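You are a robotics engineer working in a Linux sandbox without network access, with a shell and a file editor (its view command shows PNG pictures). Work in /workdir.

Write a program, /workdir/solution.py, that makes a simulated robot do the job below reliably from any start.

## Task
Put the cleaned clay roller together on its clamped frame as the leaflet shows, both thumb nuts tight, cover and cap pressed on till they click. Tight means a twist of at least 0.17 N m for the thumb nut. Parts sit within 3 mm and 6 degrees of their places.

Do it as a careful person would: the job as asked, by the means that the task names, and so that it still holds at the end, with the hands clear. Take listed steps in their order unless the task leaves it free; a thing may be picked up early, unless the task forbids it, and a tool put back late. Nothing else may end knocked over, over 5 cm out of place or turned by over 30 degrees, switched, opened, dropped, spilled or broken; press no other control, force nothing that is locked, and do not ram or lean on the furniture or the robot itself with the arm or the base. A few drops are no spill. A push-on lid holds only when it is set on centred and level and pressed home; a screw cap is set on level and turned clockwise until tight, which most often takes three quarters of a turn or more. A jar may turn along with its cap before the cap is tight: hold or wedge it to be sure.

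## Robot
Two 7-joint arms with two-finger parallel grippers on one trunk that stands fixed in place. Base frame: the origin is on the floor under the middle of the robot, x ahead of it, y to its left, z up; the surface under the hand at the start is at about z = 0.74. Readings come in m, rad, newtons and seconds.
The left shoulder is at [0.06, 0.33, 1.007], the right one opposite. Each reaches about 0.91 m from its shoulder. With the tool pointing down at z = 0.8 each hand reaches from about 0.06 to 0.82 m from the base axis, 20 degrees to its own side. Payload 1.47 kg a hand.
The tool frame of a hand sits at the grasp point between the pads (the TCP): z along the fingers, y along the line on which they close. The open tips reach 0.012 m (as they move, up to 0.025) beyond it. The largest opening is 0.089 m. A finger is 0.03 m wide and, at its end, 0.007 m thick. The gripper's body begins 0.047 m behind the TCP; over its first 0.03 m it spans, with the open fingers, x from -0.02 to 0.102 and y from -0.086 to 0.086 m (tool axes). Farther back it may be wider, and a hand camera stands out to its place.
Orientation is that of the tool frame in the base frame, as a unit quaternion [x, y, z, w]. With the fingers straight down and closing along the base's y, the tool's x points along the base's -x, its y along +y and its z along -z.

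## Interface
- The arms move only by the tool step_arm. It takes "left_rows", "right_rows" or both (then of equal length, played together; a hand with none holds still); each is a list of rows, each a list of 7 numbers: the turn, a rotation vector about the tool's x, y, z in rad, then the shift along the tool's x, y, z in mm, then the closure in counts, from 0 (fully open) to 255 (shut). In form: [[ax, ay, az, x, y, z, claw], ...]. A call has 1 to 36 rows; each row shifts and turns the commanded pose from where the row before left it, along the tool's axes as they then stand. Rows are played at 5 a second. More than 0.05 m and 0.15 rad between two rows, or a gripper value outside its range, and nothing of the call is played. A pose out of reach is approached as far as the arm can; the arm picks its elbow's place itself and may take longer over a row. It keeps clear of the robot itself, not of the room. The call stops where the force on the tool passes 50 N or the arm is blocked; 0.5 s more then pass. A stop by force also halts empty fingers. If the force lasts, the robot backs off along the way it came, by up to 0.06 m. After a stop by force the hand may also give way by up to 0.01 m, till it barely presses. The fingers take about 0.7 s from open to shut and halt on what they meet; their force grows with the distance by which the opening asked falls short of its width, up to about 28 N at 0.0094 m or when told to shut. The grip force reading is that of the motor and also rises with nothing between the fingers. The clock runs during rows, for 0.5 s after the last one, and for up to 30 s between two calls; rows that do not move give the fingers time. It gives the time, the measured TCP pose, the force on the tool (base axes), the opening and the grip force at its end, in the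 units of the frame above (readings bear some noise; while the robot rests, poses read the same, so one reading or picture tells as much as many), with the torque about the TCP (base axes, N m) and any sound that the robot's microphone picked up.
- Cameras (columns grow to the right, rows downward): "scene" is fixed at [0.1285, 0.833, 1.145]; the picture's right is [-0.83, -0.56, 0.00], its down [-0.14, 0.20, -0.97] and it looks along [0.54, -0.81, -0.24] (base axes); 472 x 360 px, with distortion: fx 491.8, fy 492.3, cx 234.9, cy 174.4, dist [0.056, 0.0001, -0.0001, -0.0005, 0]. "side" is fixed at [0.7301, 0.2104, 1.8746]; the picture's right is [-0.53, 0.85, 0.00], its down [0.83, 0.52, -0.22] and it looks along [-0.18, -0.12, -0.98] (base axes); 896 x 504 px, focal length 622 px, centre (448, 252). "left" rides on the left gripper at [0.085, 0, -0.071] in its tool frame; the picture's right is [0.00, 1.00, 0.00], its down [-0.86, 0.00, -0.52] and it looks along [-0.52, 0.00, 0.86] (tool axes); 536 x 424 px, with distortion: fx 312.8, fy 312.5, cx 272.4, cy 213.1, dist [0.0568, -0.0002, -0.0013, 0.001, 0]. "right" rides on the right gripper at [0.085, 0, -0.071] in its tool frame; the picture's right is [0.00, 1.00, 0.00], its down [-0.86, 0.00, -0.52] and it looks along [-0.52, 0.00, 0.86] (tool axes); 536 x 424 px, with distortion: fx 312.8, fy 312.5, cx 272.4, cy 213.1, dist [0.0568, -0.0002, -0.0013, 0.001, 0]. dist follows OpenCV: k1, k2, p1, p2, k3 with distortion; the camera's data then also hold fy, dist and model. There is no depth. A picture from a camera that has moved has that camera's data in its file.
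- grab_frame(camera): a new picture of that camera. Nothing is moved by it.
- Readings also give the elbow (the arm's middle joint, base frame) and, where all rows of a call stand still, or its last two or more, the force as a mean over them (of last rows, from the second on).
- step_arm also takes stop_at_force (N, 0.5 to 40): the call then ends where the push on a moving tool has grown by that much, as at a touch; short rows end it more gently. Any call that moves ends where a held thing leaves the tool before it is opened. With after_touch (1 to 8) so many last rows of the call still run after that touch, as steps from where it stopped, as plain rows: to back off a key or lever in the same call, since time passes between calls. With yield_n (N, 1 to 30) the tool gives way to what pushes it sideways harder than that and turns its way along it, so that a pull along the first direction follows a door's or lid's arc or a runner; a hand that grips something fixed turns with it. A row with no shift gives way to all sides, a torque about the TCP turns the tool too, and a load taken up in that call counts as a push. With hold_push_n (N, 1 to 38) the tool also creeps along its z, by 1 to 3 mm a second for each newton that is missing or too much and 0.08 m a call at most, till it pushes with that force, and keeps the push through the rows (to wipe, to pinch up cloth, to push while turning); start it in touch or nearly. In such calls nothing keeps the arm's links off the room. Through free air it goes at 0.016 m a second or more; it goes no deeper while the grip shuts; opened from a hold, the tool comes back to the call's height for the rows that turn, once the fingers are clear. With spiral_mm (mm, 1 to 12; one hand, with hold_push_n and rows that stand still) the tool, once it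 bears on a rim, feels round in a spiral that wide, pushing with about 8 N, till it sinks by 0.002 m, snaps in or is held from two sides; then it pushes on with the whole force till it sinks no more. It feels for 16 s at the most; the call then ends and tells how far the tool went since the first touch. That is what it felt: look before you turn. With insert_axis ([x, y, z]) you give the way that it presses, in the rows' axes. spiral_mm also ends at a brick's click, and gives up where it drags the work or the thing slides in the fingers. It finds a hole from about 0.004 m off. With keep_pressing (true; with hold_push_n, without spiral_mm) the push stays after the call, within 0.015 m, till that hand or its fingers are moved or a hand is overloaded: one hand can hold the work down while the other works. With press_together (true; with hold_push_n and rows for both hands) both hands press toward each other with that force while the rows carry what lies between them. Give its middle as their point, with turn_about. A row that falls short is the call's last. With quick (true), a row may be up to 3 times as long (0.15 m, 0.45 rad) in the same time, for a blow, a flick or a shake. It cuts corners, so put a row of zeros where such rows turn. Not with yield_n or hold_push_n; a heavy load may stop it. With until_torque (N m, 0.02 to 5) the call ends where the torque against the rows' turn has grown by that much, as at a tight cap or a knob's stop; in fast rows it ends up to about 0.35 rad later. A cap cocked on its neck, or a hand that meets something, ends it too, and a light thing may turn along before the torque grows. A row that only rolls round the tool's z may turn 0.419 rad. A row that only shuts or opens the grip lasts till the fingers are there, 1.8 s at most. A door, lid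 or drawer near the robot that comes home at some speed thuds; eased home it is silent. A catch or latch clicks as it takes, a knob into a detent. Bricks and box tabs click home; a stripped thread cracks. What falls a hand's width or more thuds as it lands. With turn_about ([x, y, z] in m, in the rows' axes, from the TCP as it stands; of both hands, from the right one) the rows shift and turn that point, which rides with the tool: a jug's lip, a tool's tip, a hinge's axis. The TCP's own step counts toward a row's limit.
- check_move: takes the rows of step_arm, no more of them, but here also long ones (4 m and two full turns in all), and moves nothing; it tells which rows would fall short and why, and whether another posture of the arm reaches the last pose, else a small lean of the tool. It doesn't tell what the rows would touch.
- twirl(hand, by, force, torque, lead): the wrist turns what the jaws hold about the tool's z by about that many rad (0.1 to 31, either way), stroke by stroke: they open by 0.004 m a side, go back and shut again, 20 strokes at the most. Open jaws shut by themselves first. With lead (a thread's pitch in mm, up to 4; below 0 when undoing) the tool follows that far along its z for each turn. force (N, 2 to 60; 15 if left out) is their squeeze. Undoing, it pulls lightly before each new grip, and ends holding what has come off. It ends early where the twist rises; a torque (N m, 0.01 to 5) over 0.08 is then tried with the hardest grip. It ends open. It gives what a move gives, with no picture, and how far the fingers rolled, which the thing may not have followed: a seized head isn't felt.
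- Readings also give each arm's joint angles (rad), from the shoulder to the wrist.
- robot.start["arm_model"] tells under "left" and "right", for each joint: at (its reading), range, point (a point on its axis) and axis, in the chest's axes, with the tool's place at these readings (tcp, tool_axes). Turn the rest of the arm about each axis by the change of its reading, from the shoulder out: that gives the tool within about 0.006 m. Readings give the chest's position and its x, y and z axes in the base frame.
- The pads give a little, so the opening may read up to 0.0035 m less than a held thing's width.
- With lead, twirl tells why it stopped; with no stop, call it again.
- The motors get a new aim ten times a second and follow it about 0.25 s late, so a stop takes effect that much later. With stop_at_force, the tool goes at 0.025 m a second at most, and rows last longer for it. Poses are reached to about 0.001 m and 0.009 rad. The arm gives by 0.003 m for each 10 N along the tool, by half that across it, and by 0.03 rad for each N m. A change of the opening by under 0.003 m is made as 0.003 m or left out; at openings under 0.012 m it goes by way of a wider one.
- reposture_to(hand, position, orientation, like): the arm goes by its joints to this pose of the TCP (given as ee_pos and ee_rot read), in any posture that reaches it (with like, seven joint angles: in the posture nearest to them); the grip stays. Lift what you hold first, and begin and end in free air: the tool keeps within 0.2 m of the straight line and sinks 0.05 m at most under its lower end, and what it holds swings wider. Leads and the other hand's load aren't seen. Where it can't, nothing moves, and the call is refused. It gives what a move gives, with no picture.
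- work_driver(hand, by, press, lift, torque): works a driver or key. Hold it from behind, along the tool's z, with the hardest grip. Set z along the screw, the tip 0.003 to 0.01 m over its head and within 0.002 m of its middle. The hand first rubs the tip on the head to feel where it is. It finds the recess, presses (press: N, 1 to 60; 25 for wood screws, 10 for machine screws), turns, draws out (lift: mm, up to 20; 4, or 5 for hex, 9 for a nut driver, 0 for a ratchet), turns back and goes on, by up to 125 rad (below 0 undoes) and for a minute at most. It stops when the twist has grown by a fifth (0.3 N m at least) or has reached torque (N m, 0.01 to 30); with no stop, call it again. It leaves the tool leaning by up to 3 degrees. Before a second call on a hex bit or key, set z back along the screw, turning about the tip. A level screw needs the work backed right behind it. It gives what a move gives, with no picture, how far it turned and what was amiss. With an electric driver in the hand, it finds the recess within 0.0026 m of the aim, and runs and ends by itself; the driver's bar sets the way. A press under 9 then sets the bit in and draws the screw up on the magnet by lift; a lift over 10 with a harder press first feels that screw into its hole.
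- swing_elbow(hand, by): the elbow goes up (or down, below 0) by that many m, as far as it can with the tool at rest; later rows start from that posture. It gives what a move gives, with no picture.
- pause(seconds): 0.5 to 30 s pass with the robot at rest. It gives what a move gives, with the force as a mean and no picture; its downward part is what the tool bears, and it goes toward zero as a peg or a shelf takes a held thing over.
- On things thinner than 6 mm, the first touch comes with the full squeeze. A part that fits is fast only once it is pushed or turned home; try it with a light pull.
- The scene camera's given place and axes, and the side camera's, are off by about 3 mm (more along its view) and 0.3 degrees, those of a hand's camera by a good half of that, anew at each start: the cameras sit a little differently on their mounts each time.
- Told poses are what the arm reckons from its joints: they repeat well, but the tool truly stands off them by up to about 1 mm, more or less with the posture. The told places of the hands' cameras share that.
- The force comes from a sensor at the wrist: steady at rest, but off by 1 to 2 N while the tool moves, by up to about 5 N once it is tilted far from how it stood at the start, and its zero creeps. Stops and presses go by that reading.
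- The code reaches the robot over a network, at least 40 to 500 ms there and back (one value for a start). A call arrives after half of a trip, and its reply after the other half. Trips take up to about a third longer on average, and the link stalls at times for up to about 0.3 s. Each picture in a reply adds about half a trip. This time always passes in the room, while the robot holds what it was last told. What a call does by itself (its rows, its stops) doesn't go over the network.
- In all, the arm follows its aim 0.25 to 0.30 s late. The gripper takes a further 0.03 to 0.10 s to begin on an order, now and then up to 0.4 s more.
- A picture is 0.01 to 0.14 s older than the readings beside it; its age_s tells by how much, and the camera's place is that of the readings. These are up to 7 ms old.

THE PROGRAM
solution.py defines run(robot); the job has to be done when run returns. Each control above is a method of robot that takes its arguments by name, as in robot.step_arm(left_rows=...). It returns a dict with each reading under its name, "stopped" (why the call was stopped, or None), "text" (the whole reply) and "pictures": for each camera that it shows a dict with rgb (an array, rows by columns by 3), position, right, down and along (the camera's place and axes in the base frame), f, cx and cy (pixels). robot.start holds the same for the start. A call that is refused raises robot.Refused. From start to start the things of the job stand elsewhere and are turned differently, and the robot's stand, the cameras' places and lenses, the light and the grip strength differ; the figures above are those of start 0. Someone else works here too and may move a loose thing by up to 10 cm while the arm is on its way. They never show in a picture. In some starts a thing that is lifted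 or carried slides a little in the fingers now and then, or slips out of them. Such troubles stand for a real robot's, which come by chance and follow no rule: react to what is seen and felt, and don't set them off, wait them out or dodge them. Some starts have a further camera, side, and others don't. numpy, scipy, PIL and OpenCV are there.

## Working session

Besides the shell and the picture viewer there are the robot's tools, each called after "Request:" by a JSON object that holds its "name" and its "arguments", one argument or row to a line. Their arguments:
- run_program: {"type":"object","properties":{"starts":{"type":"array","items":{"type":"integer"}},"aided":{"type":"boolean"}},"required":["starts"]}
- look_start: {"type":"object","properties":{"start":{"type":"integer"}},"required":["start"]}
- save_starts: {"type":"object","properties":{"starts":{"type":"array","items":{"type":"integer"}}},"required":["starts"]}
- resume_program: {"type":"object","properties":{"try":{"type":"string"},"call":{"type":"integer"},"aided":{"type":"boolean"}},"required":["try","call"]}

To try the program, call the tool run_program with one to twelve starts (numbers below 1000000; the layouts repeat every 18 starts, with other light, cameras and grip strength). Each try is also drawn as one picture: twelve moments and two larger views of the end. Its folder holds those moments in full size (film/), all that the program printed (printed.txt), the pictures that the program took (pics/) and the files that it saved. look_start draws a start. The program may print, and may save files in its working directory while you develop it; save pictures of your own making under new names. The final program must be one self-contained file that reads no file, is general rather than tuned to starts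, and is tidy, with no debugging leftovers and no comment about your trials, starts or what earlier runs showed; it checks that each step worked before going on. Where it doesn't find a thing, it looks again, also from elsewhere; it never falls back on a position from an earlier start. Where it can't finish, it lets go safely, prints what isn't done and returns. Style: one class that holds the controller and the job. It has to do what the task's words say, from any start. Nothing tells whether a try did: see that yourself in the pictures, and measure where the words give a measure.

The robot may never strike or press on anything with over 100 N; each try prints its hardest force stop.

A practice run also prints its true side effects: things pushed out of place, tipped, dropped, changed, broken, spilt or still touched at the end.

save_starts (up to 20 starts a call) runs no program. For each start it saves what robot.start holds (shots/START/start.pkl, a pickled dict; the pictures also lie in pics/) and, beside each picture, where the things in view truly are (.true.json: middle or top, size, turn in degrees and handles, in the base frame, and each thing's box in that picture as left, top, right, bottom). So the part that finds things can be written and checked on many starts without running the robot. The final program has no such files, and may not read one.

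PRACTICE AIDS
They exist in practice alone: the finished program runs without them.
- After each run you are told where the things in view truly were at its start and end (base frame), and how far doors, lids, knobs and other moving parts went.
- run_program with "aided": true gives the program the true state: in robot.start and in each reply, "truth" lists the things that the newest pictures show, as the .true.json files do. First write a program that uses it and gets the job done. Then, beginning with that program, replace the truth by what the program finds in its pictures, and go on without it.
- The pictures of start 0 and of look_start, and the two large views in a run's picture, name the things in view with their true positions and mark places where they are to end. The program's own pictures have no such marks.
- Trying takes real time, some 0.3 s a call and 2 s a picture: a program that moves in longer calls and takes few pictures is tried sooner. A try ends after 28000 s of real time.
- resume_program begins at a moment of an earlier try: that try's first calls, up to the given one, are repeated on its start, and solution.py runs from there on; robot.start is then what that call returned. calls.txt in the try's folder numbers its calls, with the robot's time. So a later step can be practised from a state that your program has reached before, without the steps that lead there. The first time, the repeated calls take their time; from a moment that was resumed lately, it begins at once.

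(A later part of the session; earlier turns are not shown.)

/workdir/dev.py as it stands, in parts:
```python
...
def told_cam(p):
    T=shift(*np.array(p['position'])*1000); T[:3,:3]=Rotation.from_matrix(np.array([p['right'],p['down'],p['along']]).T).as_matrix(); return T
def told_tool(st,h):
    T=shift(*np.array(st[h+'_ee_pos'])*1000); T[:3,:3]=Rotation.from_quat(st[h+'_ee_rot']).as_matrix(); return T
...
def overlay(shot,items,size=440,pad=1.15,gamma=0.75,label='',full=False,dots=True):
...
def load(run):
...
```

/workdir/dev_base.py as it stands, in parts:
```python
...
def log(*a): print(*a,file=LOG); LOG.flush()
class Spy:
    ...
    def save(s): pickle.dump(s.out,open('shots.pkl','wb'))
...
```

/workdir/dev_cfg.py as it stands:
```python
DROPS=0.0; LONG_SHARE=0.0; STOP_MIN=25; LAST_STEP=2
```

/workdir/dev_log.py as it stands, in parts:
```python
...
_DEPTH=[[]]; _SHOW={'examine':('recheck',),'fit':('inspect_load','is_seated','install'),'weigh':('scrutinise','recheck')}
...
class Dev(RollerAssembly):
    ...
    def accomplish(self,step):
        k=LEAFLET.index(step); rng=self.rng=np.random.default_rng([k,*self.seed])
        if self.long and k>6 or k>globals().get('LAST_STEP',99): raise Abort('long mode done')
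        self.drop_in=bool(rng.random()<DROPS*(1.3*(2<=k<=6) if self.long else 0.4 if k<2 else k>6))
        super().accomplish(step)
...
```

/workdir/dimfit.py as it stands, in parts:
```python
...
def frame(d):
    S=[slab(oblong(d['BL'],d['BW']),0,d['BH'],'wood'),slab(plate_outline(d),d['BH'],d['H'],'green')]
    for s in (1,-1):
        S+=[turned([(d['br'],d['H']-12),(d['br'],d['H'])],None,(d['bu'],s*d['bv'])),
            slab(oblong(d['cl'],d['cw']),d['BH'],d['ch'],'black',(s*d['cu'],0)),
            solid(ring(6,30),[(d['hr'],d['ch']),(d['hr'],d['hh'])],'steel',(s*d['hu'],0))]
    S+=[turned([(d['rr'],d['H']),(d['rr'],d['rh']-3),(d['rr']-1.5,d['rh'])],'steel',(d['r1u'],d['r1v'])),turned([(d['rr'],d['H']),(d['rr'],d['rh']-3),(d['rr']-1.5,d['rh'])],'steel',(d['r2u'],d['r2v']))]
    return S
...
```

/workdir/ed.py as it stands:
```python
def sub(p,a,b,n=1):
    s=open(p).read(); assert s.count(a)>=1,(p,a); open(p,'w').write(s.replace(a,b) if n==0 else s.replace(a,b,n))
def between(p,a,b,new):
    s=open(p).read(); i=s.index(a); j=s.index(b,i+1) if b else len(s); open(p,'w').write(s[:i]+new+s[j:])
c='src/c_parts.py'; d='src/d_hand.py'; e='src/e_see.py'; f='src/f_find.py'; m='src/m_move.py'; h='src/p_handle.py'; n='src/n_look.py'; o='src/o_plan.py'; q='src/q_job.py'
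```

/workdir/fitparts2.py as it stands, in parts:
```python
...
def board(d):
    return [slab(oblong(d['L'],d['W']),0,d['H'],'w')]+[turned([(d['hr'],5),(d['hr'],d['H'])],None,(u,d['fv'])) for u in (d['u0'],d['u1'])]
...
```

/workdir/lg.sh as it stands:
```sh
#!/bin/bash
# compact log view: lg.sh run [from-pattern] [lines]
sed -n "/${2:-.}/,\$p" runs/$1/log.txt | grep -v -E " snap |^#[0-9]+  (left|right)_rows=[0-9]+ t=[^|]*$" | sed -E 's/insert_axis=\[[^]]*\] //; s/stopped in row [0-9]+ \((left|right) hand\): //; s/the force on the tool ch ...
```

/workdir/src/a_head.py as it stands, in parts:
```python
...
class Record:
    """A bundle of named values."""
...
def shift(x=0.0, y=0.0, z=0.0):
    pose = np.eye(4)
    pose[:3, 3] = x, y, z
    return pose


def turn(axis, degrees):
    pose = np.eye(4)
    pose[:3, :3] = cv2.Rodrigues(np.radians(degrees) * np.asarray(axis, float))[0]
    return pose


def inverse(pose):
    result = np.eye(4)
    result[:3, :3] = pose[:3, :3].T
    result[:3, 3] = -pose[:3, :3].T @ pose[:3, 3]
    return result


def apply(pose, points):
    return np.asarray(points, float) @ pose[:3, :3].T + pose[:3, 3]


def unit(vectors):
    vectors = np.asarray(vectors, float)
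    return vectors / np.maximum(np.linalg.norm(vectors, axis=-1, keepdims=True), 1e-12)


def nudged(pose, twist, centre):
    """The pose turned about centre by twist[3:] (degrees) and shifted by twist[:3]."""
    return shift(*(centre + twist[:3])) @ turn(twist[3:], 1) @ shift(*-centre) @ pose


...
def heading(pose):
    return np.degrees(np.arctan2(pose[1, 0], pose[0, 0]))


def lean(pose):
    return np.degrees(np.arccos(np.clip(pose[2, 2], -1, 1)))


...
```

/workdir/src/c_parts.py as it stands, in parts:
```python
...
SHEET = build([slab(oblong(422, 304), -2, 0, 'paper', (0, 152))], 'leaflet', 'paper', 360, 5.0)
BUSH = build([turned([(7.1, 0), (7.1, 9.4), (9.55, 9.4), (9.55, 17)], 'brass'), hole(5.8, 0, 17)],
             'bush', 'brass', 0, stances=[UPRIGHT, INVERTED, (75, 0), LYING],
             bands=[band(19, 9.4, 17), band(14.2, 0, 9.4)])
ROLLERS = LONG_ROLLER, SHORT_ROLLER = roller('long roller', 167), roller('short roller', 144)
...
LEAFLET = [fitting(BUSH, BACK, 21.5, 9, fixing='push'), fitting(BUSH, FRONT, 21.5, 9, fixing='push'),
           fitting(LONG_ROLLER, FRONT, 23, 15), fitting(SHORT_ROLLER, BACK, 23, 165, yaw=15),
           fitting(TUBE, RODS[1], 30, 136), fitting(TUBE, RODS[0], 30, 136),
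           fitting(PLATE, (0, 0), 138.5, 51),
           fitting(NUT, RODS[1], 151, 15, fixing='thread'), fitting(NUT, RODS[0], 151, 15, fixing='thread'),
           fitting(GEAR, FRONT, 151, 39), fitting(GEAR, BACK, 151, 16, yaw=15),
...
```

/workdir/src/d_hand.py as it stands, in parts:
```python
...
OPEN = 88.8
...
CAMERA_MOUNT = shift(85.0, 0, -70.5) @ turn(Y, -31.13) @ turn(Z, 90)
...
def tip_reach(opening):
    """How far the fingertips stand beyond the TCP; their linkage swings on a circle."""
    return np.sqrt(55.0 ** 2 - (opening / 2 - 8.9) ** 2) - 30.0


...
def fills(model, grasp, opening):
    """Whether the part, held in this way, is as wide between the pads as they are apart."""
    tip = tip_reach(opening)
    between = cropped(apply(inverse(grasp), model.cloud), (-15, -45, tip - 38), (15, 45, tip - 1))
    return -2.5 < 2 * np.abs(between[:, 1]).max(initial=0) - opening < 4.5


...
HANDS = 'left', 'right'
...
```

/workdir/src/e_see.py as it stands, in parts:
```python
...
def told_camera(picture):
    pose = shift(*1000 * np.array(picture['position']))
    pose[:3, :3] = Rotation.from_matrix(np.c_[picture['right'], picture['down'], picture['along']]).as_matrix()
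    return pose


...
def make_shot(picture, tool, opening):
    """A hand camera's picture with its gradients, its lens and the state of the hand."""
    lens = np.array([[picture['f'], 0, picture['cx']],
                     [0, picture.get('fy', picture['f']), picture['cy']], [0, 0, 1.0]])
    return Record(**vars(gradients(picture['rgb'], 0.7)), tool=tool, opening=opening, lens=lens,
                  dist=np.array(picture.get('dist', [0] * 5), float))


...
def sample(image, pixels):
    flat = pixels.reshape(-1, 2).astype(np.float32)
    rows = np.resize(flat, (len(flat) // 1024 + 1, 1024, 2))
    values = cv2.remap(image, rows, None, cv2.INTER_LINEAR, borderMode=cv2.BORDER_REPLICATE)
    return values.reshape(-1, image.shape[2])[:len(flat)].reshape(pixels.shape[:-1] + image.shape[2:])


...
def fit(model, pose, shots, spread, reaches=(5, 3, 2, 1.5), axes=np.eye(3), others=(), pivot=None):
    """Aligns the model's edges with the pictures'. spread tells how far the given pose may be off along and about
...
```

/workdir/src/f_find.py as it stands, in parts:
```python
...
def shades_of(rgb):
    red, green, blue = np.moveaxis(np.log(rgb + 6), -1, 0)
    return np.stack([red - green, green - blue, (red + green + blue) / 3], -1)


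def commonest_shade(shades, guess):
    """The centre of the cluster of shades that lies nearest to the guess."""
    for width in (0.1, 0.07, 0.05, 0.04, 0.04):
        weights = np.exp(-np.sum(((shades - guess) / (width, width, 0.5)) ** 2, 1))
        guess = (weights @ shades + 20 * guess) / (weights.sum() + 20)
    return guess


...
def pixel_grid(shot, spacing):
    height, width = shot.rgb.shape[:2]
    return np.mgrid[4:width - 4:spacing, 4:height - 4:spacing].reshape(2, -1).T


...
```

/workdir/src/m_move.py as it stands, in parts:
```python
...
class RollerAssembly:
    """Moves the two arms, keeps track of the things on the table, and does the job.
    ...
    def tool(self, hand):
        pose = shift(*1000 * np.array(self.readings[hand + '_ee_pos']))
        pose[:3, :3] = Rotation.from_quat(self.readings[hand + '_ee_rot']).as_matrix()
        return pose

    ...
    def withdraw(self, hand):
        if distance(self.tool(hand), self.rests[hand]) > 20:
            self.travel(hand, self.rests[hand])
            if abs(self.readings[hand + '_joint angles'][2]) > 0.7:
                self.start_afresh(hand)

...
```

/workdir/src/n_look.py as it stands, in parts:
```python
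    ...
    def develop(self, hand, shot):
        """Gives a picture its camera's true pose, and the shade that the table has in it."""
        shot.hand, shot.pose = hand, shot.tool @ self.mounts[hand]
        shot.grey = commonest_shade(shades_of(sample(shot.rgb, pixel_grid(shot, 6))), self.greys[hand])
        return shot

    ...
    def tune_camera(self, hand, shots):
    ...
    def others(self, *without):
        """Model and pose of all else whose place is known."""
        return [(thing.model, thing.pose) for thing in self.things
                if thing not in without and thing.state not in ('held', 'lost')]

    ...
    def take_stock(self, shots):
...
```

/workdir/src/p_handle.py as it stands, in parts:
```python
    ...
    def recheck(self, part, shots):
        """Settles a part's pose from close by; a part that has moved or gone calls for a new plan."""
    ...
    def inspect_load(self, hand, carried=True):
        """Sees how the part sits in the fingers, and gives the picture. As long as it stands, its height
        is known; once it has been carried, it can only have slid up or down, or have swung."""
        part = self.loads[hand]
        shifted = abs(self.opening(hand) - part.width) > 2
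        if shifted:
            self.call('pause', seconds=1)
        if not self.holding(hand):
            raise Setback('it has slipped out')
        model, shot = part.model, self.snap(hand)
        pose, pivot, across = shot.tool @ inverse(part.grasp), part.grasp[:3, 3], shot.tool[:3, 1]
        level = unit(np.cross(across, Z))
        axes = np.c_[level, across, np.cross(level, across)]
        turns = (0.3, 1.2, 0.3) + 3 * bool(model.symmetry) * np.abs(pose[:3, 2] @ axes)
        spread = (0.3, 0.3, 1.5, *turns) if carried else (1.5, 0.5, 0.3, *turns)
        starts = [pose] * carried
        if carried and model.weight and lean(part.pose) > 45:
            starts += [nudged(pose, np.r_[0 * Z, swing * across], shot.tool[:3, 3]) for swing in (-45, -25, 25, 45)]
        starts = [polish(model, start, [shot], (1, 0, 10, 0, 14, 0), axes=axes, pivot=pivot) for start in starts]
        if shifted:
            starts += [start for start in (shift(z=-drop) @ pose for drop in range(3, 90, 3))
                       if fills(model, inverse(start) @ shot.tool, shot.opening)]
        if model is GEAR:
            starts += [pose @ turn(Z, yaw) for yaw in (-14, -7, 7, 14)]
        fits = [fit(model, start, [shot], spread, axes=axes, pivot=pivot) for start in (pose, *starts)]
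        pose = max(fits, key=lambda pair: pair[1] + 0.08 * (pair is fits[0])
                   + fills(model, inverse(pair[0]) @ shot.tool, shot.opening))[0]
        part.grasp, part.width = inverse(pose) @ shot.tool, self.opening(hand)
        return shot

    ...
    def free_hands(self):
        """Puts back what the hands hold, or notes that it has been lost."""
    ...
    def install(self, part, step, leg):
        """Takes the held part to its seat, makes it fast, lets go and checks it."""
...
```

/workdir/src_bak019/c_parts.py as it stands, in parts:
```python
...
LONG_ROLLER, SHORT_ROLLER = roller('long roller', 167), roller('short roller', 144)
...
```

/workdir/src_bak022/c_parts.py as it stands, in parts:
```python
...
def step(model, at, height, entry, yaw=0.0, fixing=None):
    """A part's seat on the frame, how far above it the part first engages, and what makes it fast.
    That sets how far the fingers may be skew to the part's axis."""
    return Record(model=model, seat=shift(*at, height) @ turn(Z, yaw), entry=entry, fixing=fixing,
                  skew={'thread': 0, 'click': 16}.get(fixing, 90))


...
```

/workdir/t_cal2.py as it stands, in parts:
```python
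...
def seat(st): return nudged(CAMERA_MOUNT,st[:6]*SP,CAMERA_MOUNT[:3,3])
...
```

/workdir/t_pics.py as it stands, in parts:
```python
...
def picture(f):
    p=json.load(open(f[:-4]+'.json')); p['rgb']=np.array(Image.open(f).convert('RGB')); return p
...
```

```bash
cd /workdir; python3 - <<'P'
import glob
pics=[f.split('/')[-1] for f in sorted(glob.glob('runs/027_start5738/pics/*.png')) if not f.split('/')[-1].startswith('000')]
calls=[l.split() for l in open('runs/027_start5738/calls.txt')]
g=[c for c in calls if c[-1]=='grab_frame']
for p,c in zip(pics,g):
    if 160<int(p[:3])<200: print(p,c)
P
sed -n 130,165p runs/027_start5738/calls.txt | tr '\n' ';'; echo; grep -h "inhand" runs/028_start5738/log.txt | cut -c1-200
cat > solution.py <<'P'
import pickle
def run(robot):
    s=robot.start
    r=robot.pause(seconds=0.5)
    print({k:v for k,v in r.items() if k.startswith('left_') })
    g=robot.grab_frame(camera='left')
    print([t for t in g.get('truth',[]) if 'long' in t['name'] or 'bush' in t['name']])
    g2=robot.grab_frame(camera='scene')
    pickle.dump((r,g,g2),open('res.pkl','wb'))
P
```

```text
165_left.png ['136', '352.7', 's', 'grab_frame']
167_left.png ['138', '357.2', 's', 'grab_frame']
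174_left.png ['144', '368.3', 's', 'grab_frame']
179_left.png ['149', '378.9', 's', 'grab_frame']
183_left.png ['153', '383.6', 's', 'grab_frame']
195_left.png ['163', '413.1', 's', 'grab_frame']
198_left.png ['166', '418.6', 's', 'grab_frame']
130 338.2 s step_arm;131 338.5 s grab_frame;132 339.9 s step_arm;133 340.3 s check_move;134 348.2 s step_arm;135 352.4 s step_arm;136 352.7 s grab_frame;137 357.0 s step_arm;138 357.2 s grab_frame;139 360.9 s step_arm;140 362.5 s step_arm;141 364.1 s step_arm;142 366.8 s step_arm;143 368.0 s step_arm;144 368.3 s grab_frame;145 371.2 s step_arm;146 371.5 s check_move;147 376.9 s step_arm;148 378.7 s pause;149 378.9 s grab_frame;150 379.6 s check_move;151 381.6 s step_arm;152 383.4 s pause;153 383.6 s grab_frame;154 385.8 s step_arm;155 387.4 s step_arm;156 389.0 s step_arm;157 390.6 s step_arm;158 392.2 s step_arm;159 407.4 s step_arm;160 409.1 s step_arm;161 410.3 s step_arm;162 412.9 s step_arm;163 413.1 s grab_frame;164 413.7 s check_move;165 418.3 s step_arm;
  inhand ERR [ 1.14 -0.07 -0.4 ] yaw 0.0 lean 0.6 true tilt 0 foot 12 w 20.0 tip [ 9.6  2.6 13.8]
  inhand ERR [ 0.86  0.35 -0.04] yaw 0.0 lean 0.2 true tilt 1 foot 52 w 20.0 tip [ 9.6  2.5 13.8]
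  inhand ERR [-0.05 -0.18  0.33] yaw 0.0 lean 0.3 true tilt 0 foot 0 w 20.0 tip [-1.1  4.3  9. ]
  inhand ERR [ 1.02  0.54 -0.22] yaw 0.0 lean 179.4 true tilt 179 foot 0 w 14.4 tip [-3.2  3.6  7.2]
  inhand ERR [ 0.47 -0.19  0.21] yaw 0.0 lean 108.2 true tilt 111 foot 44 w 14.4 tip [-3.4  3.9  7.1]
  inhand ERR [0.68 0.8  0.04] yaw 0.0 lean 75.4 true tilt 75 foot -2 w 19.3 tip [-0.  -7.7 21.4]
  inhand ERR [ 0.45  0.89 -0.62] yaw 0.0 lean 0.6 true tilt 0 foot 54 w 19.3 tip [-0.  -7.8 21. ]
  inhand ERR [ 0.41  0.64 -0.21] yaw -0.3 lean 0.2 true tilt 0 foot 6 w 21.6 tip [ 2.   0.5 96.6]
  inhand ERR [-0.13 -0.12  0.68] yaw 0.2 lean 0.5 true tilt 0 foot 61 w 21.6 tip [ 2.3  0.6 96.6]
```

Request:
{"name": "resume_program", "arguments": {
  "try": "027_start5738",
  "call": 153,
  "aided": true
}}

```text
start 5738: the program ran to its end; ended at 386 s after 3 calls; force stops 0; side effects: mill drive is still touched; picture: runs/029_start5738/film.png
truly, at the start (base frame, m): roller bush middle [0.457, 0.343, 0.748], turned 57.0 degrees; long roller middle [0.752, 0.29, 0.83], turned -82.0 degrees; roller gear middle [0.536, -0.095, 0.748], turned -179.0 degrees; roller bush middle [0.699, 0.014, 0.76], turned -147.0 degrees; short roller middle [0.743, 0.357, 0.818], turned -82.0 degrees; roller gear middle [0.425, -0.045, 0.748], turned 66.0 degrees; spacer tube middle [0.733, 0.423, 0.815], turned -82.0 degrees; spacer tube middle [0.634, 0.408, 0.815], turned -82.0 degrees; roller side plate middle [0.548, -0.29, 0.746], turned 152.0 degrees; roller hand crank middle [0.472, 0.033, 0.761], turned -167.0 degrees; thumb nut middle [0.548, 0.07, 0.748], turned 69.0 degrees; thumb nut middle [0.485, 0.215, 0.748], turned 69.0 degrees; gear cover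 middle [0.732, -0.08, 0.75], turned -37.0 degrees; shaft cap middle [0.486, 0.118, 0.748], turned -7.0 degrees
truly, at the end (base frame, m): roller bush middle [0.633, 0.043, 0.77], turned 146.0 degrees; long roller middle [0.623, 0.031, 0.852], turned -136.0 degrees; roller gear middle [0.536, -0.095, 0.748], turned -179.0 degrees; roller bush middle [0.657, 0.043, 0.77], turned -130.0 degrees; short roller middle [0.743, 0.357, 0.818], turned -82.0 degrees; roller gear middle [0.425, -0.045, 0.748], turned 66.0 degrees; spacer tube middle [0.733, 0.423, 0.815], turned -82.0 degrees; spacer tube middle [0.634, 0.408, 0.815], turned -82.0 degrees; roller side plate middle [0.548, -0.29, 0.746], turned 152.0 degrees; roller hand crank middle [0.472, 0.033, 0.761], turned -167.0 degrees; thumb nut middle [0.548, 0.07, 0.748], turned 69.0 degrees; thumb nut middle [0.485, 0.215, 0.748], turned 69.0 degrees; gear cover middle [0.732, -0.08, 0.75], turned -37.0 degrees; shaft cap middle [0.486, 0.118, 0.748], turned -7.0 degrees; cheek rest middle [0.71, -0.185, 0.746], turned -90.0 degrees; roller leaflet middle [0.927, 0.131, 0.873], turned -87.0 degrees
truly, parts that move: pink mailer left inner wall turns from 90 (shut) to 0 (open) degrees: 0 at the start, 0 to 0 on the way, 0 at the end
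{'left_ee_pos': [0.6301, 0.0398, 0.9416], 'left_ee_rot': [0.919, 0.373, 0.124, -0.04], 'left_ft_force': [-0.9, -0.4, -3.4], 'left_mean force': [-0.9, -0.37, -3.37], 'left_wrist_torque': [0.09, -0.18, -0.01], 'left_opening': 0.0068, 'left_finger_force': 22.9, 'left_joint angles': [0.74, 0.552, -0.257, 1.415, -0.126, 1.103, 1.351], 'left_elbow': [0.214, 0.2068, 1.2302]}
[{'name': 'roller bush', 'centre': [0.633, 0.043, 0.77], 'size': [0.019, 0.019, 0.017], 'yaw': 146.0, 'tilt': 0, 'foot_top_z': [0.761, 0.778]}, {'name': 'long roller', 'centre': [0.623, 0.031, 0.852], 'size': [0.022, 0.022, 0.167], 'yaw': -136.0, 'tilt': 14, 'foot_top_z': [0.769, 0.936]}, {'name': 'roller bush', 'centre': [0.657, 0.043, 0.77], 'size': [0.019, 0.019, 0.017], 'yaw': -130.0, 'tilt': 0, 'foot_top_z': [0.761, 0.778]}]
```

```bash
cd /workdir; cp final_025.txt solution.py; export OMP_NUM_THREADS=1 PYTHONPATH=.:$PYTHONPATH; cat dev.py | head -50; sed -n '/^def fit(/,/^def [a-z]/p;/^def polish(/,/^def [a-z]/p;/^def make_shot/,/^def [a-z]/p' src/e_see.py src/f_find.py; ls runs/029_start5738
```

```text
import glob,pickle,os
_here=os.path.dirname(os.path.abspath(__file__))
exec(''.join(open(f).read() for f in sorted(glob.glob(_here+'/src/*.py'))).replace('final=target is seat,','final=target is seat, cost=start.ahead, route=route,'))
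from PIL import Image, ImageDraw
from geo import tile
def told_cam(p):
    T=shift(*np.array(p['position'])*1000); T[:3,:3]=Rotation.from_matrix(np.array([p['right'],p['down'],p['along']]).T).as_matrix(); return T
def told_tool(st,h):
    T=shift(*np.array(st[h+'_ee_pos'])*1000); T[:3,:3]=Rotation.from_quat(st[h+'_ee_rot']).as_matrix(); return T
def loadshots(run,mounts=None):
    out=[]; P=pickle.load(open(f'{_here}/runs/{run}/shots.pkl','rb')); bias={}
    if mounts is None and os.path.exists(f'{_here}/runs/{run}/mounts.pkl'): mounts=pickle.load(open(f'{_here}/runs/{run}/mounts.pkl','rb'))
    for h in ('left','right'):
        d=[told_cam(p)[:3,3]-(told_tool(p['st'],h)@CAMERA_MOUNT)[:3,3] for p in P if p['hand']==h]
        if d: bias[h]=np.median(d,0)
    for p in P:
        h=p['hand']; tool=shift(*-bias[h])@told_cam(p)@inverse(CAMERA_MOUNT)
        s=make_shot(p,tool,p['st'][h+'_opening']*1000); s.pose=tool@(mounts[h] if mounts else CAMERA_MOUNT); s.hand=h; s.tag=p['tag']; s.raw=p['rgb']; s.st=p['st']; s.truth=p.get('truth'); out.append(s)
    return out
def overlay(shot,items,size=440,pad=1.15,gamma=0.75,label='',full=False,dots=True):
    pts=[]
    for model,pose in items:
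        p,d,_,o=in_sight(facing_edges,model,pose,shot,[(m,q) for m,q in items if q is not pose]); pts.append((project(shot,apply(pose,p)),o))
    allp=np.concatenate([p for p,_ in pts]) if pts else np.zeros((0,2))
    if full or len(allp)==0: c=np.array([268,212]); half=268
    else: c=(allp.min(0)+allp.max(0))/2; half=max((allp.max(0)-allp.min(0)).max()/2*pad+4,20)
    k=size/(2*half); A=np.array([[k,0,size/2-k*c[0]],[0,k,size/2-k*c[1]]])
    raw=shot.raw if hasattr(shot,'raw') else shot.rgb
    im=cv2.warpAffine((255*(raw/255.)**gamma).astype(np.uint8),A,(size,size),flags=cv2.INTER_CUBIC)
    if dots:
      for p,o in pts:
        for q,oo in zip(p@A[:,:2].T+A[:,2],o): cv2.circle(im,(int(q[0]*16),int(q[1]*16)),12,(0,255,0) if oo else (0,160,255),-1,cv2.LINE_AA,4)
    cv2.putText(im,label,(3,12),0,0.42,(255,255,0),1,cv2.LINE_AA)
    return im
NAMES={'roller bush':BUSH,'long roller':LONG_ROLLER,'short roller':SHORT_ROLLER,'spacer tube':TUBE,'roller side plate':PLATE,'thumb nut':NUT,'roller gear':GEAR,'gear cover':COVER,'roller hand crank':CRANK,'shaft cap':CAP,'roller parts board':BOARD}
def load(run):
    f=f'{_here}/runs/{run}/mounts.pkl'; S=loadshots(run)
    if not os.path.exists(f):
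        pickle.dump({h:calibrate([s for s in S[:10] if s.hand==h]) for h in HANDS},open(f,'wb')); S=loadshots(run)
    for h in HANDS:
        mid=map_points(TABLE)[57:200:2,200:400:2].reshape(-1,3)
        sh=np.concatenate([shades_of(sample(s.rgb,project(s,mid[in_view(s,mid)]))) for s in S[:10] if s.hand==h]); g=commonest_shade(sh,np.median(sh,0))
        for s in S:
            if s.hand==h: s.grey=commonest_shade(shades_of(sample(s.rgb,pixel_grid(s,6))),g)
    return S
def tpose(t):
    m=NAMES[t['name']]
    return shift(*np.array(t['centre'])*1000)@turn(Z,t['yaw'])@turn(X,180 if t['tilt']>170 else 0)@shift(*-m.centre)
def truths(s,m): return [t for t in s.truth or [] if NAMES.get(t['name']) is m]
def make_shot(picture, tool, opening):
    """A hand camera's picture with its gradients, its lens and the state of the hand."""
    lens = np.array([[picture['f'], 0, picture['cx']],
                     [0, picture.get('fy', picture['f']), picture['cy']], [0, 0, 1.0]])
    return Record(**vars(gradients(picture['rgb'], 0.7)), tool=tool, opening=opening, lens=lens,
                  dist=np.array(picture.get('dist', [0] * 5), float))


def project(shot, points):
def fit(model, pose, shots, spread, reaches=(5, 3, 2, 1.5), axes=np.eye(3), others=(), pivot=None):
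    """Aligns the model's edges with the pictures'. spread tells how far the given pose may be off along and about
    the axes; blur and bevels may also swell or shrink the part. Returns the pose and the share of edges seen."""
    basis = np.c_[np.kron(np.eye(2), axes) * np.array(spread, float), np.zeros(6)]
    centre = apply(pose, model.centre if pivot is None else pivot)
    state, support = np.zeros(7), 0.0
    for reach in reaches:
        current = nudged(pose, basis @ state, centre)
        slopes, offsets, weights, votes = [], [], [], []
        for shot in shots:
            points, directions, outward, outline = in_sight(facing_edges, model, current, shot, others)
            if len(points) < 8:
                continue
            points, swell = apply(current, points + SWELL * state[6] * outward), SWELL * outward @ current[:3, :3].T
            pixels, normals = picture_normals(shot, points, directions @ current[:3, :3].T)
            offset, clearness = nearest_edges(shot, pixels, normals, reach)
            push = np.stack([np.sum((project(shot, points + 0.1 * axis) - pixels) * normals, 1) * 10
                             for axis in np.eye(3)], 1)
            lever = points - centre - (basis @ state)[:3]
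            slopes.append(np.c_[np.c_[push, np.radians(np.cross(lever, push))] @ basis[:, :6], np.sum(push * swell, 1)])
            offsets.append(offset)
            weights.append(clearness)
            votes.append(np.where(outline, 1.0, 0.5) / crowd(pixels))
        if not slopes:
            return pose, 0.0
        slopes, offsets, weights, votes = map(np.concatenate, (slopes, offsets, weights, votes))
        step = np.zeros(7)
        for scale in (reach, reach / 2, reach / 3, reach / 4):
            trust = weights / (1 + ((offsets - slopes @ step) / scale) ** 2) ** 2 * EVIDENCE / len(weights)
            step = np.linalg.solve(slopes.T @ (slopes * trust[:, None]) + np.eye(7),
                                   slopes.T @ (trust * offsets) - state)
        state += step
        support = np.average(weights * np.exp(-((offsets - slopes @ step) / 1.1) ** 2), weights=votes)
    return nudged(pose, basis @ state, centre), support


def finger_outline(opening):
def polish(model, pose, shots, reach, others=(), axes=np.eye(3), pivot=None, effort=1):
    """Searches for a better pose within that reach (along and about the axes), in ever finer rounds."""
    basis, random = np.kron(np.eye(2), axes) * np.array(reach, float), np.random.default_rng(0)
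    centre = apply(pose, model.centre if pivot is None else pivot)
    views = []
    for shot in shots:
        points, directions, *_ = in_sight(facing_edges, model, pose, shot, others)
        skin, colours = in_sight(facing_skin, model, pose, shot, others)
        if len(points) > 15:
            picked, grain = random.integers(len(points), size=70), min(grain_of(model, shot, centre), 3)
            views.append((shot, gradients(shot.rgb, grain), grain, apply(pose, points[picked]),
                          directions[picked] @ pose[:3, :3].T, apply(pose, skin[colours == model.colour][:25])))
    states = np.r_[np.zeros((1, 6)), random.uniform(-1, 1, (700 * effort, 6))]
    for scatter in (0.2, 0.1, 0.05, 0.0):
        twists = states @ basis.T
        spins, scores = Rotation.from_rotvec(np.radians(twists[:, 3:])).as_matrix(), np.zeros(len(states))

        def moved(points):
            return (points - centre) @ spins.transpose(0, 2, 1) + (centre + twists[:, None, :3])

        for shot, view, grain, points, directions, skin in views:
            scores += edge_match(shot, view, grain, moved(points), directions).sum(1)
            scores += likeness(shot, project(shot, moved(skin)), model.colour).sum(1)
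        best = states[np.argsort(-scores)[:12 * effort]]
        states = np.clip(np.r_[best, random.normal(np.repeat(best, 16, 0), scatter)], -1, 1)
    return nudged(pose, basis @ best[0], centre) if views else pose


def credit(model, pose, shots, support, others):
calls.txt
film
film.png
pics
printed.txt
res.pkl
solution.py
```

```bash
cd /workdir; export OMP_NUM_THREADS=1 PYTHONPATH=.:$PYTHONPATH; cat > /tmp/hang.py <<'P'
from dev import *
import time
r,g,g2=pickle.load(open('runs/029_start5738/res.pkl','rb'))
p=g['pictures']['left']; tool=told_tool(r,'left')
shot=make_shot(p,tool,r['left_opening']*1000); shot.pose=told_cam(p); shot.hand='left'; shot.raw=p['rgb']
shot.grey=commonest_shade(shades_of(sample(shot.rgb,pixel_grid(shot,6))),np.array([0,0,5.]))
model=LONG_ROLLER
# upright roller, tips at 96.6 on its axis
tip=apply(tool,(0,0,tip_reach(21.6)))
pose=shift(tip[0]-1,tip[1]-1,tip[2]-96.6)@turn(Z,-136)
across=tool[:3,1]; level=unit(np.cross(across,Z)); axes=np.c_[level,across,np.cross(level,across)]; pivot=apply(inverse(pose),tool[:3,3])
turns=(0.3,1.2,0.3)+3*np.abs(pose[:3,2]@axes); spread=(0.3,0.3,1.5,*turns)
t0=time.time(); res=[]
for swing in range(-42,43,6):
    for drop in range(3,90,3):
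        st=nudged(shift(z=-drop)@pose,np.r_[0*Z,swing*across],apply(tool,(0,0,12)))
        if fills(model,inverse(st)@tool,shot.opening):
            q,s=fit(model,st,[shot],spread,axes=axes,pivot=pivot)
            res.append((s,swing,drop,q))
res.sort(key=lambda x:-x[0]); print(len(res),time.time()-t0)
for s,sw,d,q in res[:10]: print(round(s,2),sw,d,apply(q,model.centre).round(),round(lean(q)))
z=[x for x in res if x[1]==0][0]; print('no swing',z[:3])
ims=[overlay(shot,[(model,q)],size=370,pad=1.6,dots=dd) for q,dd in ((res[0][3],0),(res[0][3],1),(z[3],1))]
sc=g2['pictures']['scene']['rgb']; ims.append(cv2.resize(sc[20:260,60:300],(370,370)))
cv2.imwrite('/tmp/mon.png',np.hstack(ims)[...,::-1])
P
python3 /tmp/hang.py
```

```text
249 3.8080670833587646
0.63 -12 57 [621.  30. 848.] 13
0.6 -12 60 [621.  30. 846.] 13
0.57 -12 63 [620.  30. 844.] 13
0.52 -12 51 [622.  31. 855.] 13
0.52 -18 24 [623.  33. 882.] 17
0.52 -12 45 [623.  32. 859.] 13
0.51 -18 60 [615.  24. 847.] 18
0.51 -12 48 [622.  32. 857.] 13
0.5 -12 54 [622.  31. 853.] 13
0.5 -12 66 [620.  29. 842.] 12
no swing (np.float64(0.23859118629212514), 0, 60)
```

View /tmp/mon.png

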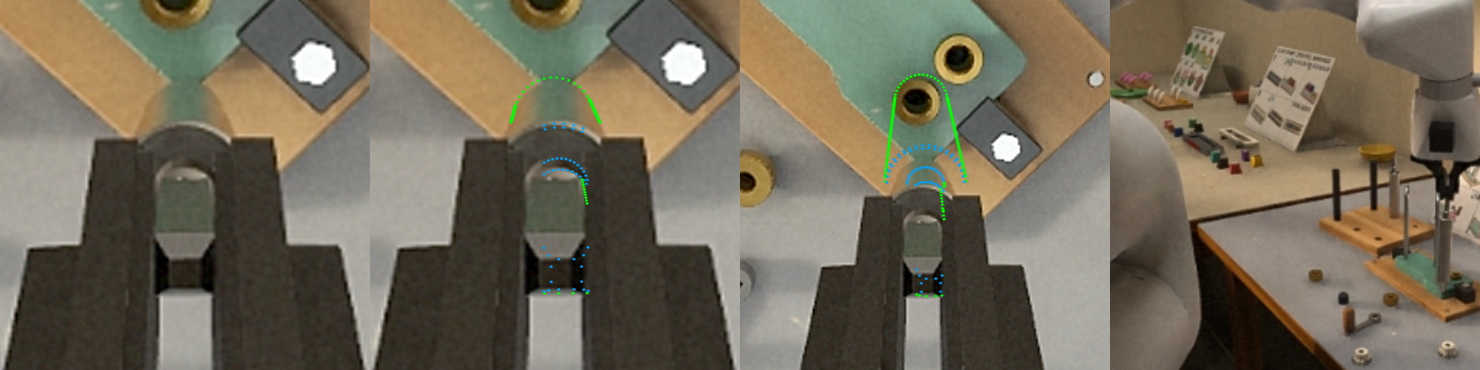

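```bash
cd /workdir; cat t_pics.py; cat build.py
```

```text
from dev import *
import json,sys,time
def picture(f):
    p=json.load(open(f[:-4]+'.json')); p['rgb']=np.array(Image.open(f).convert('RGB')); return p
def replay(run):
    n=int(run.split('start')[1]); start=pickle.load(open(f'/workdir/shots/{n%18}/start.pkl','rb'))
    job=RollerAssembly(Record(start=start)); job.camera_offsets=dict.fromkeys(HANDS,np.zeros(3))
    files=[f for f in sorted(glob.glob(f'/workdir/runs/{run}/pics/*.png'),key=lambda f:int(f.split('/')[-1].split('_')[0])) if '/000_' not in f]
    start['pictures']['scene']=picture(f'/workdir/runs/{run}/pics/000_scene.png')
    def shot(k,opening=OPEN):
        f=files[k] if k<0 or k<10 else [f for f in files if int(f.split('/')[-1].split('_')[0])==k][0]
        p=picture(f); s=job.develop(f.split('_')[-1][:-4],make_shot(p,told_camera(p)@inverse(CAMERA_MOUNT),opening)); s.raw=p['rgb']; return s
    S=[shot(k) for k in range(10)]
    for h in HANDS: job.tune_camera(h,[s for s in S if s.hand==h])
    return job,S,shot
if __name__=='__main__':
    job,S,shot=replay(sys.argv[1]); rec=job.recognise
    def spy(t,shots):
        r=rec(t,shots); print(t.model.name,f'{r[0]:.2f}',None if r[1] is None else (apply(r[1],t.model.centre).round(),round(lean(r[1])))); return r
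    job.recognise=spy; job.take_stock(S); print(job.greys)
    for m in (GEAR,):
        for sc,p in sorted(locate(m,S,[o for o in job.others() if o[0] is not m],m.stances[:1]),key=lambda x:-x[0]): print(f'{sc:.2f}',apply(p,m.centre).round())
import glob,sys
s=''.join(open(f).read() for f in sorted(glob.glob('/workdir/src/*.py')))
if sys.argv[1:]: s=s.replace('final=target is seat,','final=target is seat, cost=start.ahead, route=route,')
for f in sys.argv[1:]: s+='\n\n'+open(f).read()
open('/workdir/solution.py','w').write(s); compile(s,'solution.py','exec'); print(len(s.splitlines()),'lines')
```

Request:
{"name": "save_starts", "arguments": {
  "starts": [5738]
}}

```text
shots/5738: start.pkl, pics/000_scene.true.json, pics/000_right.true.json, pics/000_left.true.json, pics/000_side.true.json
```

```bash
cd /workdir; export OMP_NUM_THREADS=1 PYTHONPATH=.:$PYTHONPATH; python3 - <<'P'
from ed import *
sub(h,'''            starts += [start for start in (shift(z=-drop) @ pose for drop in range(3, 90, 3))
                       if fills(model, inverse(start) @ shot.tool, shot.opening)]
''','''            slid = (nudged(shift(z=-drop) @ pose, np.r_[0 * Z, swing * across], apply(shot.tool, 12 * Z))
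                    for drop in range(3, 90, 3) for swing in (range(-25, 26, 5) if model.weight else [0]))
            starts += [start for start in slid if fills(model, inverse(start) @ shot.tool, shot.opening)]
''')
P
cat > /tmp/mkstate.py <<'P'
from t_pics import *
run='027_start5738'; start=pickle.load(open('shots/5738/start.pkl','rb'))
job=RollerAssembly(Record(start=start))
files=[f for f in sorted(glob.glob(f'runs/{run}/pics/*.png')) if '/000_' not in f]
def shot(f,opening=OPEN):
    p=picture(f); h=f.split('_')[-1][:-4]
    return job.develop(h,make_shot(p,shift(*-job.camera_offsets[h])@told_camera(p)@inverse(CAMERA_MOUNT),opening))
S=[shot(f) for f in files[:10]]
for h in HANDS: job.tune_camera(h,[s for s in S if s.hand==h])
job.take_stock(S)
job.sockets=[inverse(job.board.pose)@shift(*pose[:3,3]) for model,pose in job.others() if model in ROLLERS]
for t,s in zip([t for t in job.things if t.model is BUSH],LEAFLET): t.pose,t.state=job.frame.pose@s.seat,'fixed'
part=[t for t in job.things if t.model is LONG_ROLLER][0]
job.recheck(part,[shot(f'runs/{run}/pics/{k}_left.png',31) for k in (165,167)])
tool=shot(f'runs/{run}/pics/174_left.png',21.6).tool
grasp=inverse(part.pose)@tool; print(apply(grasp,(0,0,tip_reach(21.6))),[(t.model.name,t.state) for t in job.things])
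end=shot(f'runs/{run}/pics/179_left.png',21.6).tool@inverse(grasp); print(heading(inverse(job.frame.pose)@end))
d={k:getattr(job,k) for k in 'frames table bare clutter sockets mounts greys'.split()}
pickle.dump((start,d,[(t.pose,t.state) for t in job.things],grasp,heading(inverse(job.frame.pose)@end)),open('/workdir/state5738.pkl','wb'))
P
python3 /tmp/mkstate.py
cat > dev_res.py <<'P'
class Shim:
    def __init__(s,r,start): s._r=r; s.start=start
    def __getattr__(s,n): return getattr(s._r,n)
def run(robot):
    start,d,things,grasp,yaw=pickle.load(open('/workdir/state5738.pkl','rb'))
    job=Dev(Spy(Shim(robot,start))); vars(job).update(d)
    job.things.append(Record(model=SHEET))
    for t,(p,s) in zip(job.things,things): t.pose,t.state=p,s
    job.readings.update(robot.start); job.robot.st.update(robot.start)
    part=[t for t in job.things if t.model is LONG_ROLLER][0]; step=LEAFLET[2]
    part.grasp=part.first_grasp=grasp; part.width=21.6; part.state='held'; job.loads['left']=part; job.claws['left']=255
    part.seats=[job.frame.pose@step.seat]; _DEPTH[0].append('x')
    try:
        try: job.install(part,step,Record(hand='left',target=job.frame.pose@step.seat@turn(Z,90*round(yaw/90))))
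        except Setback as e: print('setback',e); job.free_hands()
        print(part.state)
        if part.state!='fixed': job.accomplish(step); print(part.state)
        job.withdraw('left')
    except Exception: log(traceback.format_exc()); print(traceback.format_exc()[-600:])
    job.robot.save()
P
python3 build.py dev_base.py dev_cfg.py dev_log.py dev_res.py
```

```text
[-1.11584397  1.48240454 97.39361833] [('frame', 'fixed'), ('parts board', 'seen'), ('bush', 'fixed'), ('bush', 'fixed'), ('long roller', 'seen'), ('short roller', 'seen'), ('spacer tube', 'seen'), ('spacer tube', 'seen'), ('side plate', 'seen'), ('thumb nut', 'seen'), ('thumb nut', 'seen'), ('gear', 'seen'), ('gear', 'seen'), ('cover', 'seen'), ('crank', 'seen'), ('cap', 'seen'), ('leaflet', 'fixed')]
1.0048505242379975
2173 lines
```

Request:
{"name": "resume_program", "arguments": {
  "try": "027_start5738",
  "call": 151,
  "aided": true
}}

```text
start 5738: the program ran to its end; ended at 1546 s after 318 calls; force stops 0; side effects: none; picture: runs/031_start5738/film.png
truly, at the start (base frame, m): roller bush middle [0.457, 0.343, 0.748], turned 57.0 degrees; long roller middle [0.752, 0.29, 0.83], turned -82.0 degrees; roller gear middle [0.536, -0.095, 0.748], turned -179.0 degrees; roller bush middle [0.699, 0.014, 0.76], turned -147.0 degrees; short roller middle [0.743, 0.357, 0.818], turned -82.0 degrees; roller gear middle [0.425, -0.045, 0.748], turned 66.0 degrees; spacer tube middle [0.733, 0.423, 0.815], turned -82.0 degrees; spacer tube middle [0.634, 0.408, 0.815], turned -82.0 degrees; roller side plate middle [0.548, -0.29, 0.746], turned 152.0 degrees; roller hand crank middle [0.472, 0.033, 0.761], turned -167.0 degrees; thumb nut middle [0.548, 0.07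, 0.748], turned 69.0 degrees; thumb nut middle [0.485, 0.215, 0.748], turned 69.0 degrees; gear cover middle [0.732, -0.08, 0.75], turned -37.0 degrees; shaft cap middle [0.486, 0.118, 0.748], turned -7.0 degrees
truly, at the end (base frame, m): roller bush middle [0.633, 0.043, 0.77], turned 155.0 degrees; long roller middle [0.501, 0.329, 0.751], turned 0.0 degrees; roller gear middle [0.536, -0.095, 0.748], turned -179.0 degrees; roller bush middle [0.657, 0.043, 0.77], turned -149.0 degrees; short roller middle [0.743, 0.357, 0.818], turned -82.0 degrees; roller gear middle [0.425, -0.045, 0.748], turned 66.0 degrees; spacer tube middle [0.733, 0.423, 0.815], turned -82.0 degrees; spacer tube middle [0.634, 0.408, 0.815], turned -82.0 degrees; roller side plate middle [0.548, -0.29, 0.746], turned 152.0 degrees; roller hand crank middle [0.472, 0.033, 0.761], turned -167.0 degrees; thumb nut middle [0.548, 0.07, 0.748], turned 69.0 degrees; thumb nut middle [0.485, 0.215, 0.748], turned 69.0 degrees; gear cover middle [0.732, -0.08, 0.75], turned -37.0 degrees; shaft cap middle [0.486, 0.118, 0.748], turned -7.0 degrees; roller parts board middle [0.694, 0.347, 0.76], turned -82.0 degrees; wrapped clay bar middle [0.535, -0.61, 0.749], turned -82.0 degrees
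truly, parts that move: pink mailer left inner wall turns from 90 (shut) to 0 (open) degrees: 0 at the start, 0 to 0 on the way, 0 at the end; pink mailer left front ear turns from 90 (shut) to 0 (open) degrees: -0 at the start, -0 to -0 on the way, -0 at the end
setback it does not seem to be home
doubtful
The long roller needs another try: a closer look does not show it.
The long roller needs another try: it has slipped out.
The long roller needs another try: it is out of reach.
The long roller needs another try: it is out of reach.
The long roller needs another try: a closer look does not show it.
The long roller needs another try: it is out of reach.
The long roller needs another try: the fingers did not come down on it.
if part.state!='fixed': job.accomplish(step); print(part.state)
                            ~~~~~~~~~~~~~~^^^^^^
  File "solution.py", line 2109, in accomplish
    super().accomplish(step)
    ~~~~~~~~~~~~~~~~~~^^^^^^
  File "solution.py", line 1998, in accomplish
    self.advance(part, step)
    ~~~~~~~~~~~~^^^^^^^^^^^^
  File "solution.py", line 2123, in g
    try: r=f(self,*a,**k)
           ~^^^^^^^^^^^^^
  File "solution.py", line 2103, in advance
    if time.time()-self.t0>STOP_MIN*60: raise Abort('time')
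                                        ^^^^^^^^^^^^^^^^^^^
<run_path>.Abort: time
```

```bash
cd /workdir; cp final_025.txt solution.py; ./lg.sh 031_start5738 . 400 | grep -v "weigh\|examine\| fit " | cut -c1-215 | head -120
```

```text
MODE long 0.0
 inhand ERR [ 4.13 3.77 27.95] yaw -43.4 lean 11.9 true tilt 14 foot 29 w 6.8 tip [ -2.7 3.6 123.4]
 inhand ERR [-3.34 -2.72 24.21] yaw 44.7 lean 12.3 true tilt 9 foot 32 w 6.8 tip [ -4.8 5.1 129.2]
#10 r20 saf=7.0 t=396.4 [627.6 37.3 929.5] F [-0.7, -0.5, -3.4] w 6.8 | TOUCH
 lower left 53.1
#11 r3 hold_push_n=12 spiral_mm=3 t=405.4 [631.5 33.6 912.1] F [-0.5, -0.5, -2.2] w 6.8 | the left tool went since the first touch: [0.0028, -0.0034, -0.0149] it sank and bears again, or is held from two sides
#12 r14 saf=7.0 t=407.1 [631.8 33.7 911.6] F [-0.7, -0.5, -2.2] w 6.8 | TOUCH
 lower left 35.2
 seated False [ 1.49 -2.53 0.03] [ 53.07 -15.02 22.81] yaw -0.1 lean 0.6 ERR [-183.06 -17.92 95.4 ] yaw 4.0 lean 0.7 true tilt 90 foot -4
 !! install it does not seem to be home
===== 2 long roller doubtful t 410.9 adv 0 12:45
 !! scrutinise a closer look does not show it
===== 2 long roller lost t 441.1 adv 1 12:46
 found long roller [806.32 -22.2 758.78] ERR [-2.45 0.95 2.22] yaw -0.0 lean 93.8 true tilt 90 foot -4 24s
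 scrutiny long roller certain [814.61 60.38 751.13] ERR [0.61 0.38 0.13] yaw 0.3 lean 90.2 true tilt 90 foot -4 53s
===== 2 long roller certain t 498.6 adv 2 12:48
 plan left 127.2 stop [506.5 412. 750.97] lean [90] w 22 tilt [20, 20] yaw [86, -90] tip [-2.2 -1.2 95. ] 2s
 recheck ERR [0.31 0.27 0.15] yaw -0.1 lean 90.4 true tilt 90 foot -4
#43 r8 saf=7 t=529.6 [807.6 72.8 797. ] F [-0.6, -0.7, -0.1] w 31.7
 recheck ERR [0.23 0.32 0.13] yaw -0.2 lean 90.4 true tilt 90 foot -4
#48 r10 saf=7.0 t=537.7 [807.3 72.1 772.3] F [-0.6, -0.6, 0.1] w 31.7
 lower left 0.1
 inhand ERR [-0.11 0.94 0.55] yaw 0.1 lean 90.3 true tilt 90 foot -5 w 21.6 tip [-2.1 -1.1 94. ]
#53 r36 t=548.1 [ 676.2 179.7 1006.8] F [-0.5, -0.5, 0.1] w 0.0 q [41, 37, -44, 68, 26, 81, 7] | heard: thud, thud the held thing left the tool
 !! inspect_load it has slipped out
 !! carry it has slipped out
===== 2 long roller lost t 553.8 adv 3 12:49
 found long roller [839.93 148.3 750.4 ] ERR [ 90.25 101.22 -5. ] yaw 24.5 lean 86.8 true tilt 102 foot -8 11s
 scrutiny long roller certain [833.76 228.99 752.94] ERR [92.76 98.99 -7.06] yaw 24.8 lean 89.9 true tilt 102 foot -8 51s
===== 2 long roller certain t 595.6 adv 4 12:50
 !! plan none
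 !! touch it is out of reach
 !! drag_out it is out of reach
===== 2 long roller lost t 595.6 adv 5 12:50
 found long roller [853.94 -70.29 748.79] ERR [ 105.16 -117.84 -0.6 ] yaw 19.4 lean 82.7 true tilt 102 foot -8 21s
 scrutiny long roller certain [846.48 21.94 752.66] ERR [ 105.48 -108.06 -7.34] yaw 24.4 lean 89.1 true tilt 102 foot -8 49s
===== 2 long roller certain t 643.2 adv 6 12:51
 !! plan none
 !! touch it is out of reach
 !! drag_out it is out of reach
===== 2 long roller lost t 643.2 adv 7 12:51
 found long roller [854.34 -86.15 749.93] ERR [ 107.7 -132.88 -7.82] yaw 26.4 lean 88.5 true tilt 102 foot -8 29s
#89 reposture_to t=684.9 [ 430.2 619.9 1059.8] F [-0.6, -0.7, 0.3] w 32.0 q [-34, -2, -4, 103, 0, 78, 0]
 !! scrutinise a closer look does not show it
===== 2 long roller lost t 717.0 adv 8 12:53
#135 reposture_to t=869.6 [ 430.2 620.6 1060.1] F [-1.2, -0.7, 0.4] w 32.0 q [-26, -2, -12, 103, -1, 78, 0]
 found long roller [853.16 -72.47 750.03] ERR [ 104.96 -119.54 -3.41] yaw 23.8 lean 85.5 true tilt 102 foot -8 414s
 scrutiny long roller certain [847.48 7.55 753.03] ERR [ 106.48 -122.45 -6.97] yaw 24.9 lean 89.3 true tilt 102 foot -8 60s
===== 2 long roller certain t 1068.9 adv 9 13:00
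 !! plan none
 !! touch it is out of reach
 !! drag_out it is out of reach
===== 2 long roller lost t 1068.9 adv 10 13:00
#194 reposture_to t=1104.5 [ 429.9 620. 1059.5] F [-1.0, -0.7, 0.4] w 32.0 q [-35, -2, -3, 104, 0, 78, 0]
#254 reposture_to t=1327.7 [ 429.8 620.4 1060. ] F [-0.5, -0.9, 1.1] w 32.0 q [-16, -2, -22, 104, -1, 78, 0]
 found long roller [819.09 86.96 751.08] ERR [69.97 39.82 -2.49] yaw 21.2 lean 85.6 true tilt 102 foot -8 370s
 scrutiny long roller certain [841.23 109.23 752.21] ERR [100.23 -20.77 -7.79] yaw 25.0 lean 88.9 true tilt 102 foot -8 63s
===== 2 long roller certain t 1413.0 adv 11 13:08
 !! plan none
#286 r10 saf=4 t=1447.5 [837.6 115.7 795.9] F [-0.7, -1.0, 1.0] w 0.0 | TOUCH
 lower left 16.3
 !! touch the fingers did not come down on it
 !! drag_out the fingers did not come down on it
===== 2 long roller doubtful t 1447.5 adv 12 13:08
 scrutiny long roller certain [741. 129.36 760.29] ERR [ 0. -0.64 0.29] yaw 0.4 lean 102.0 true tilt 102 foot -8 58s
===== 2 long roller certain t 1480.2 adv 13 13:09
 plan left 12.1 stop [506.5 412. 750.95] lean [90] w 22 tilt [3, 15] yaw [-21, -90] tip [-0. -2.6 73.9] 1s
 recheck ERR [ 0.66 -0.24 0.34] yaw 0.2 lean 102.3 true tilt 102 foot -8
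#302 r8 saf=7 t=1513.8 [731.2 132.9 809.5] F [-0.6, -1.3, 0.6] w 30.8
 recheck ERR [ 0.54 -0.29 0.35] yaw 0.2 lean 102.3 true tilt 102 foot -8
#305 r10 saf=7.0 t=1520.5 [730.6 132.7 784.8] F [-0.3, -1.0, 0.5] w 30.8
 lower left -0.0
 inhand ERR [ 1.13 -1. 1.18] yaw 0.1 lean 102.0 true tilt 102 foot -8 w 22.0 tip [-0.2 -2.6 73.5]
 inhand ERR [ 0.6 -1.45 1.86] yaw -0.3 lean 89.7 true tilt 90 foot 40 w 22.0 tip [-0. -1.6 73.4]
#316 r11 saf=4 t=1541.7 [505.1 344.5 774.8] F [-0.8, -1.2, -2.1] w 22.0 | TOUCH
 lower left 4.2
===== 2 long roller doubtful t 1545.5 adv 14 13:10
Traceback (most recent call last):
 File "solution.py", line 2170, in run
 if part.state!='fixed': job.accomplish(step); print(part.state)
 ~~~~~~~~~~~~~~^^^^^^
 File "solution.py", line 2109, in accomplish
 super().accomplish(step)
 ~~~~~~~~~~~~~~~~~~^^^^^^
 File "solution.py", line 1998, in accomplish
 self.advance(part, step)
 ~~~~~~~~~~~~^^^^^^^^^^^^
 File "solution.py", line 2123, in g
 try: r=f(self,*a,**k)
 ~^^^^^^^^^^^^^
 File "solution.py", line 2103, in advance
 if time.time()-self.t0>STOP_MIN*60: raise Abort('time')
 ^^^^^^^^^^^^^^^^^^^
<run_path>.Abort: time
```

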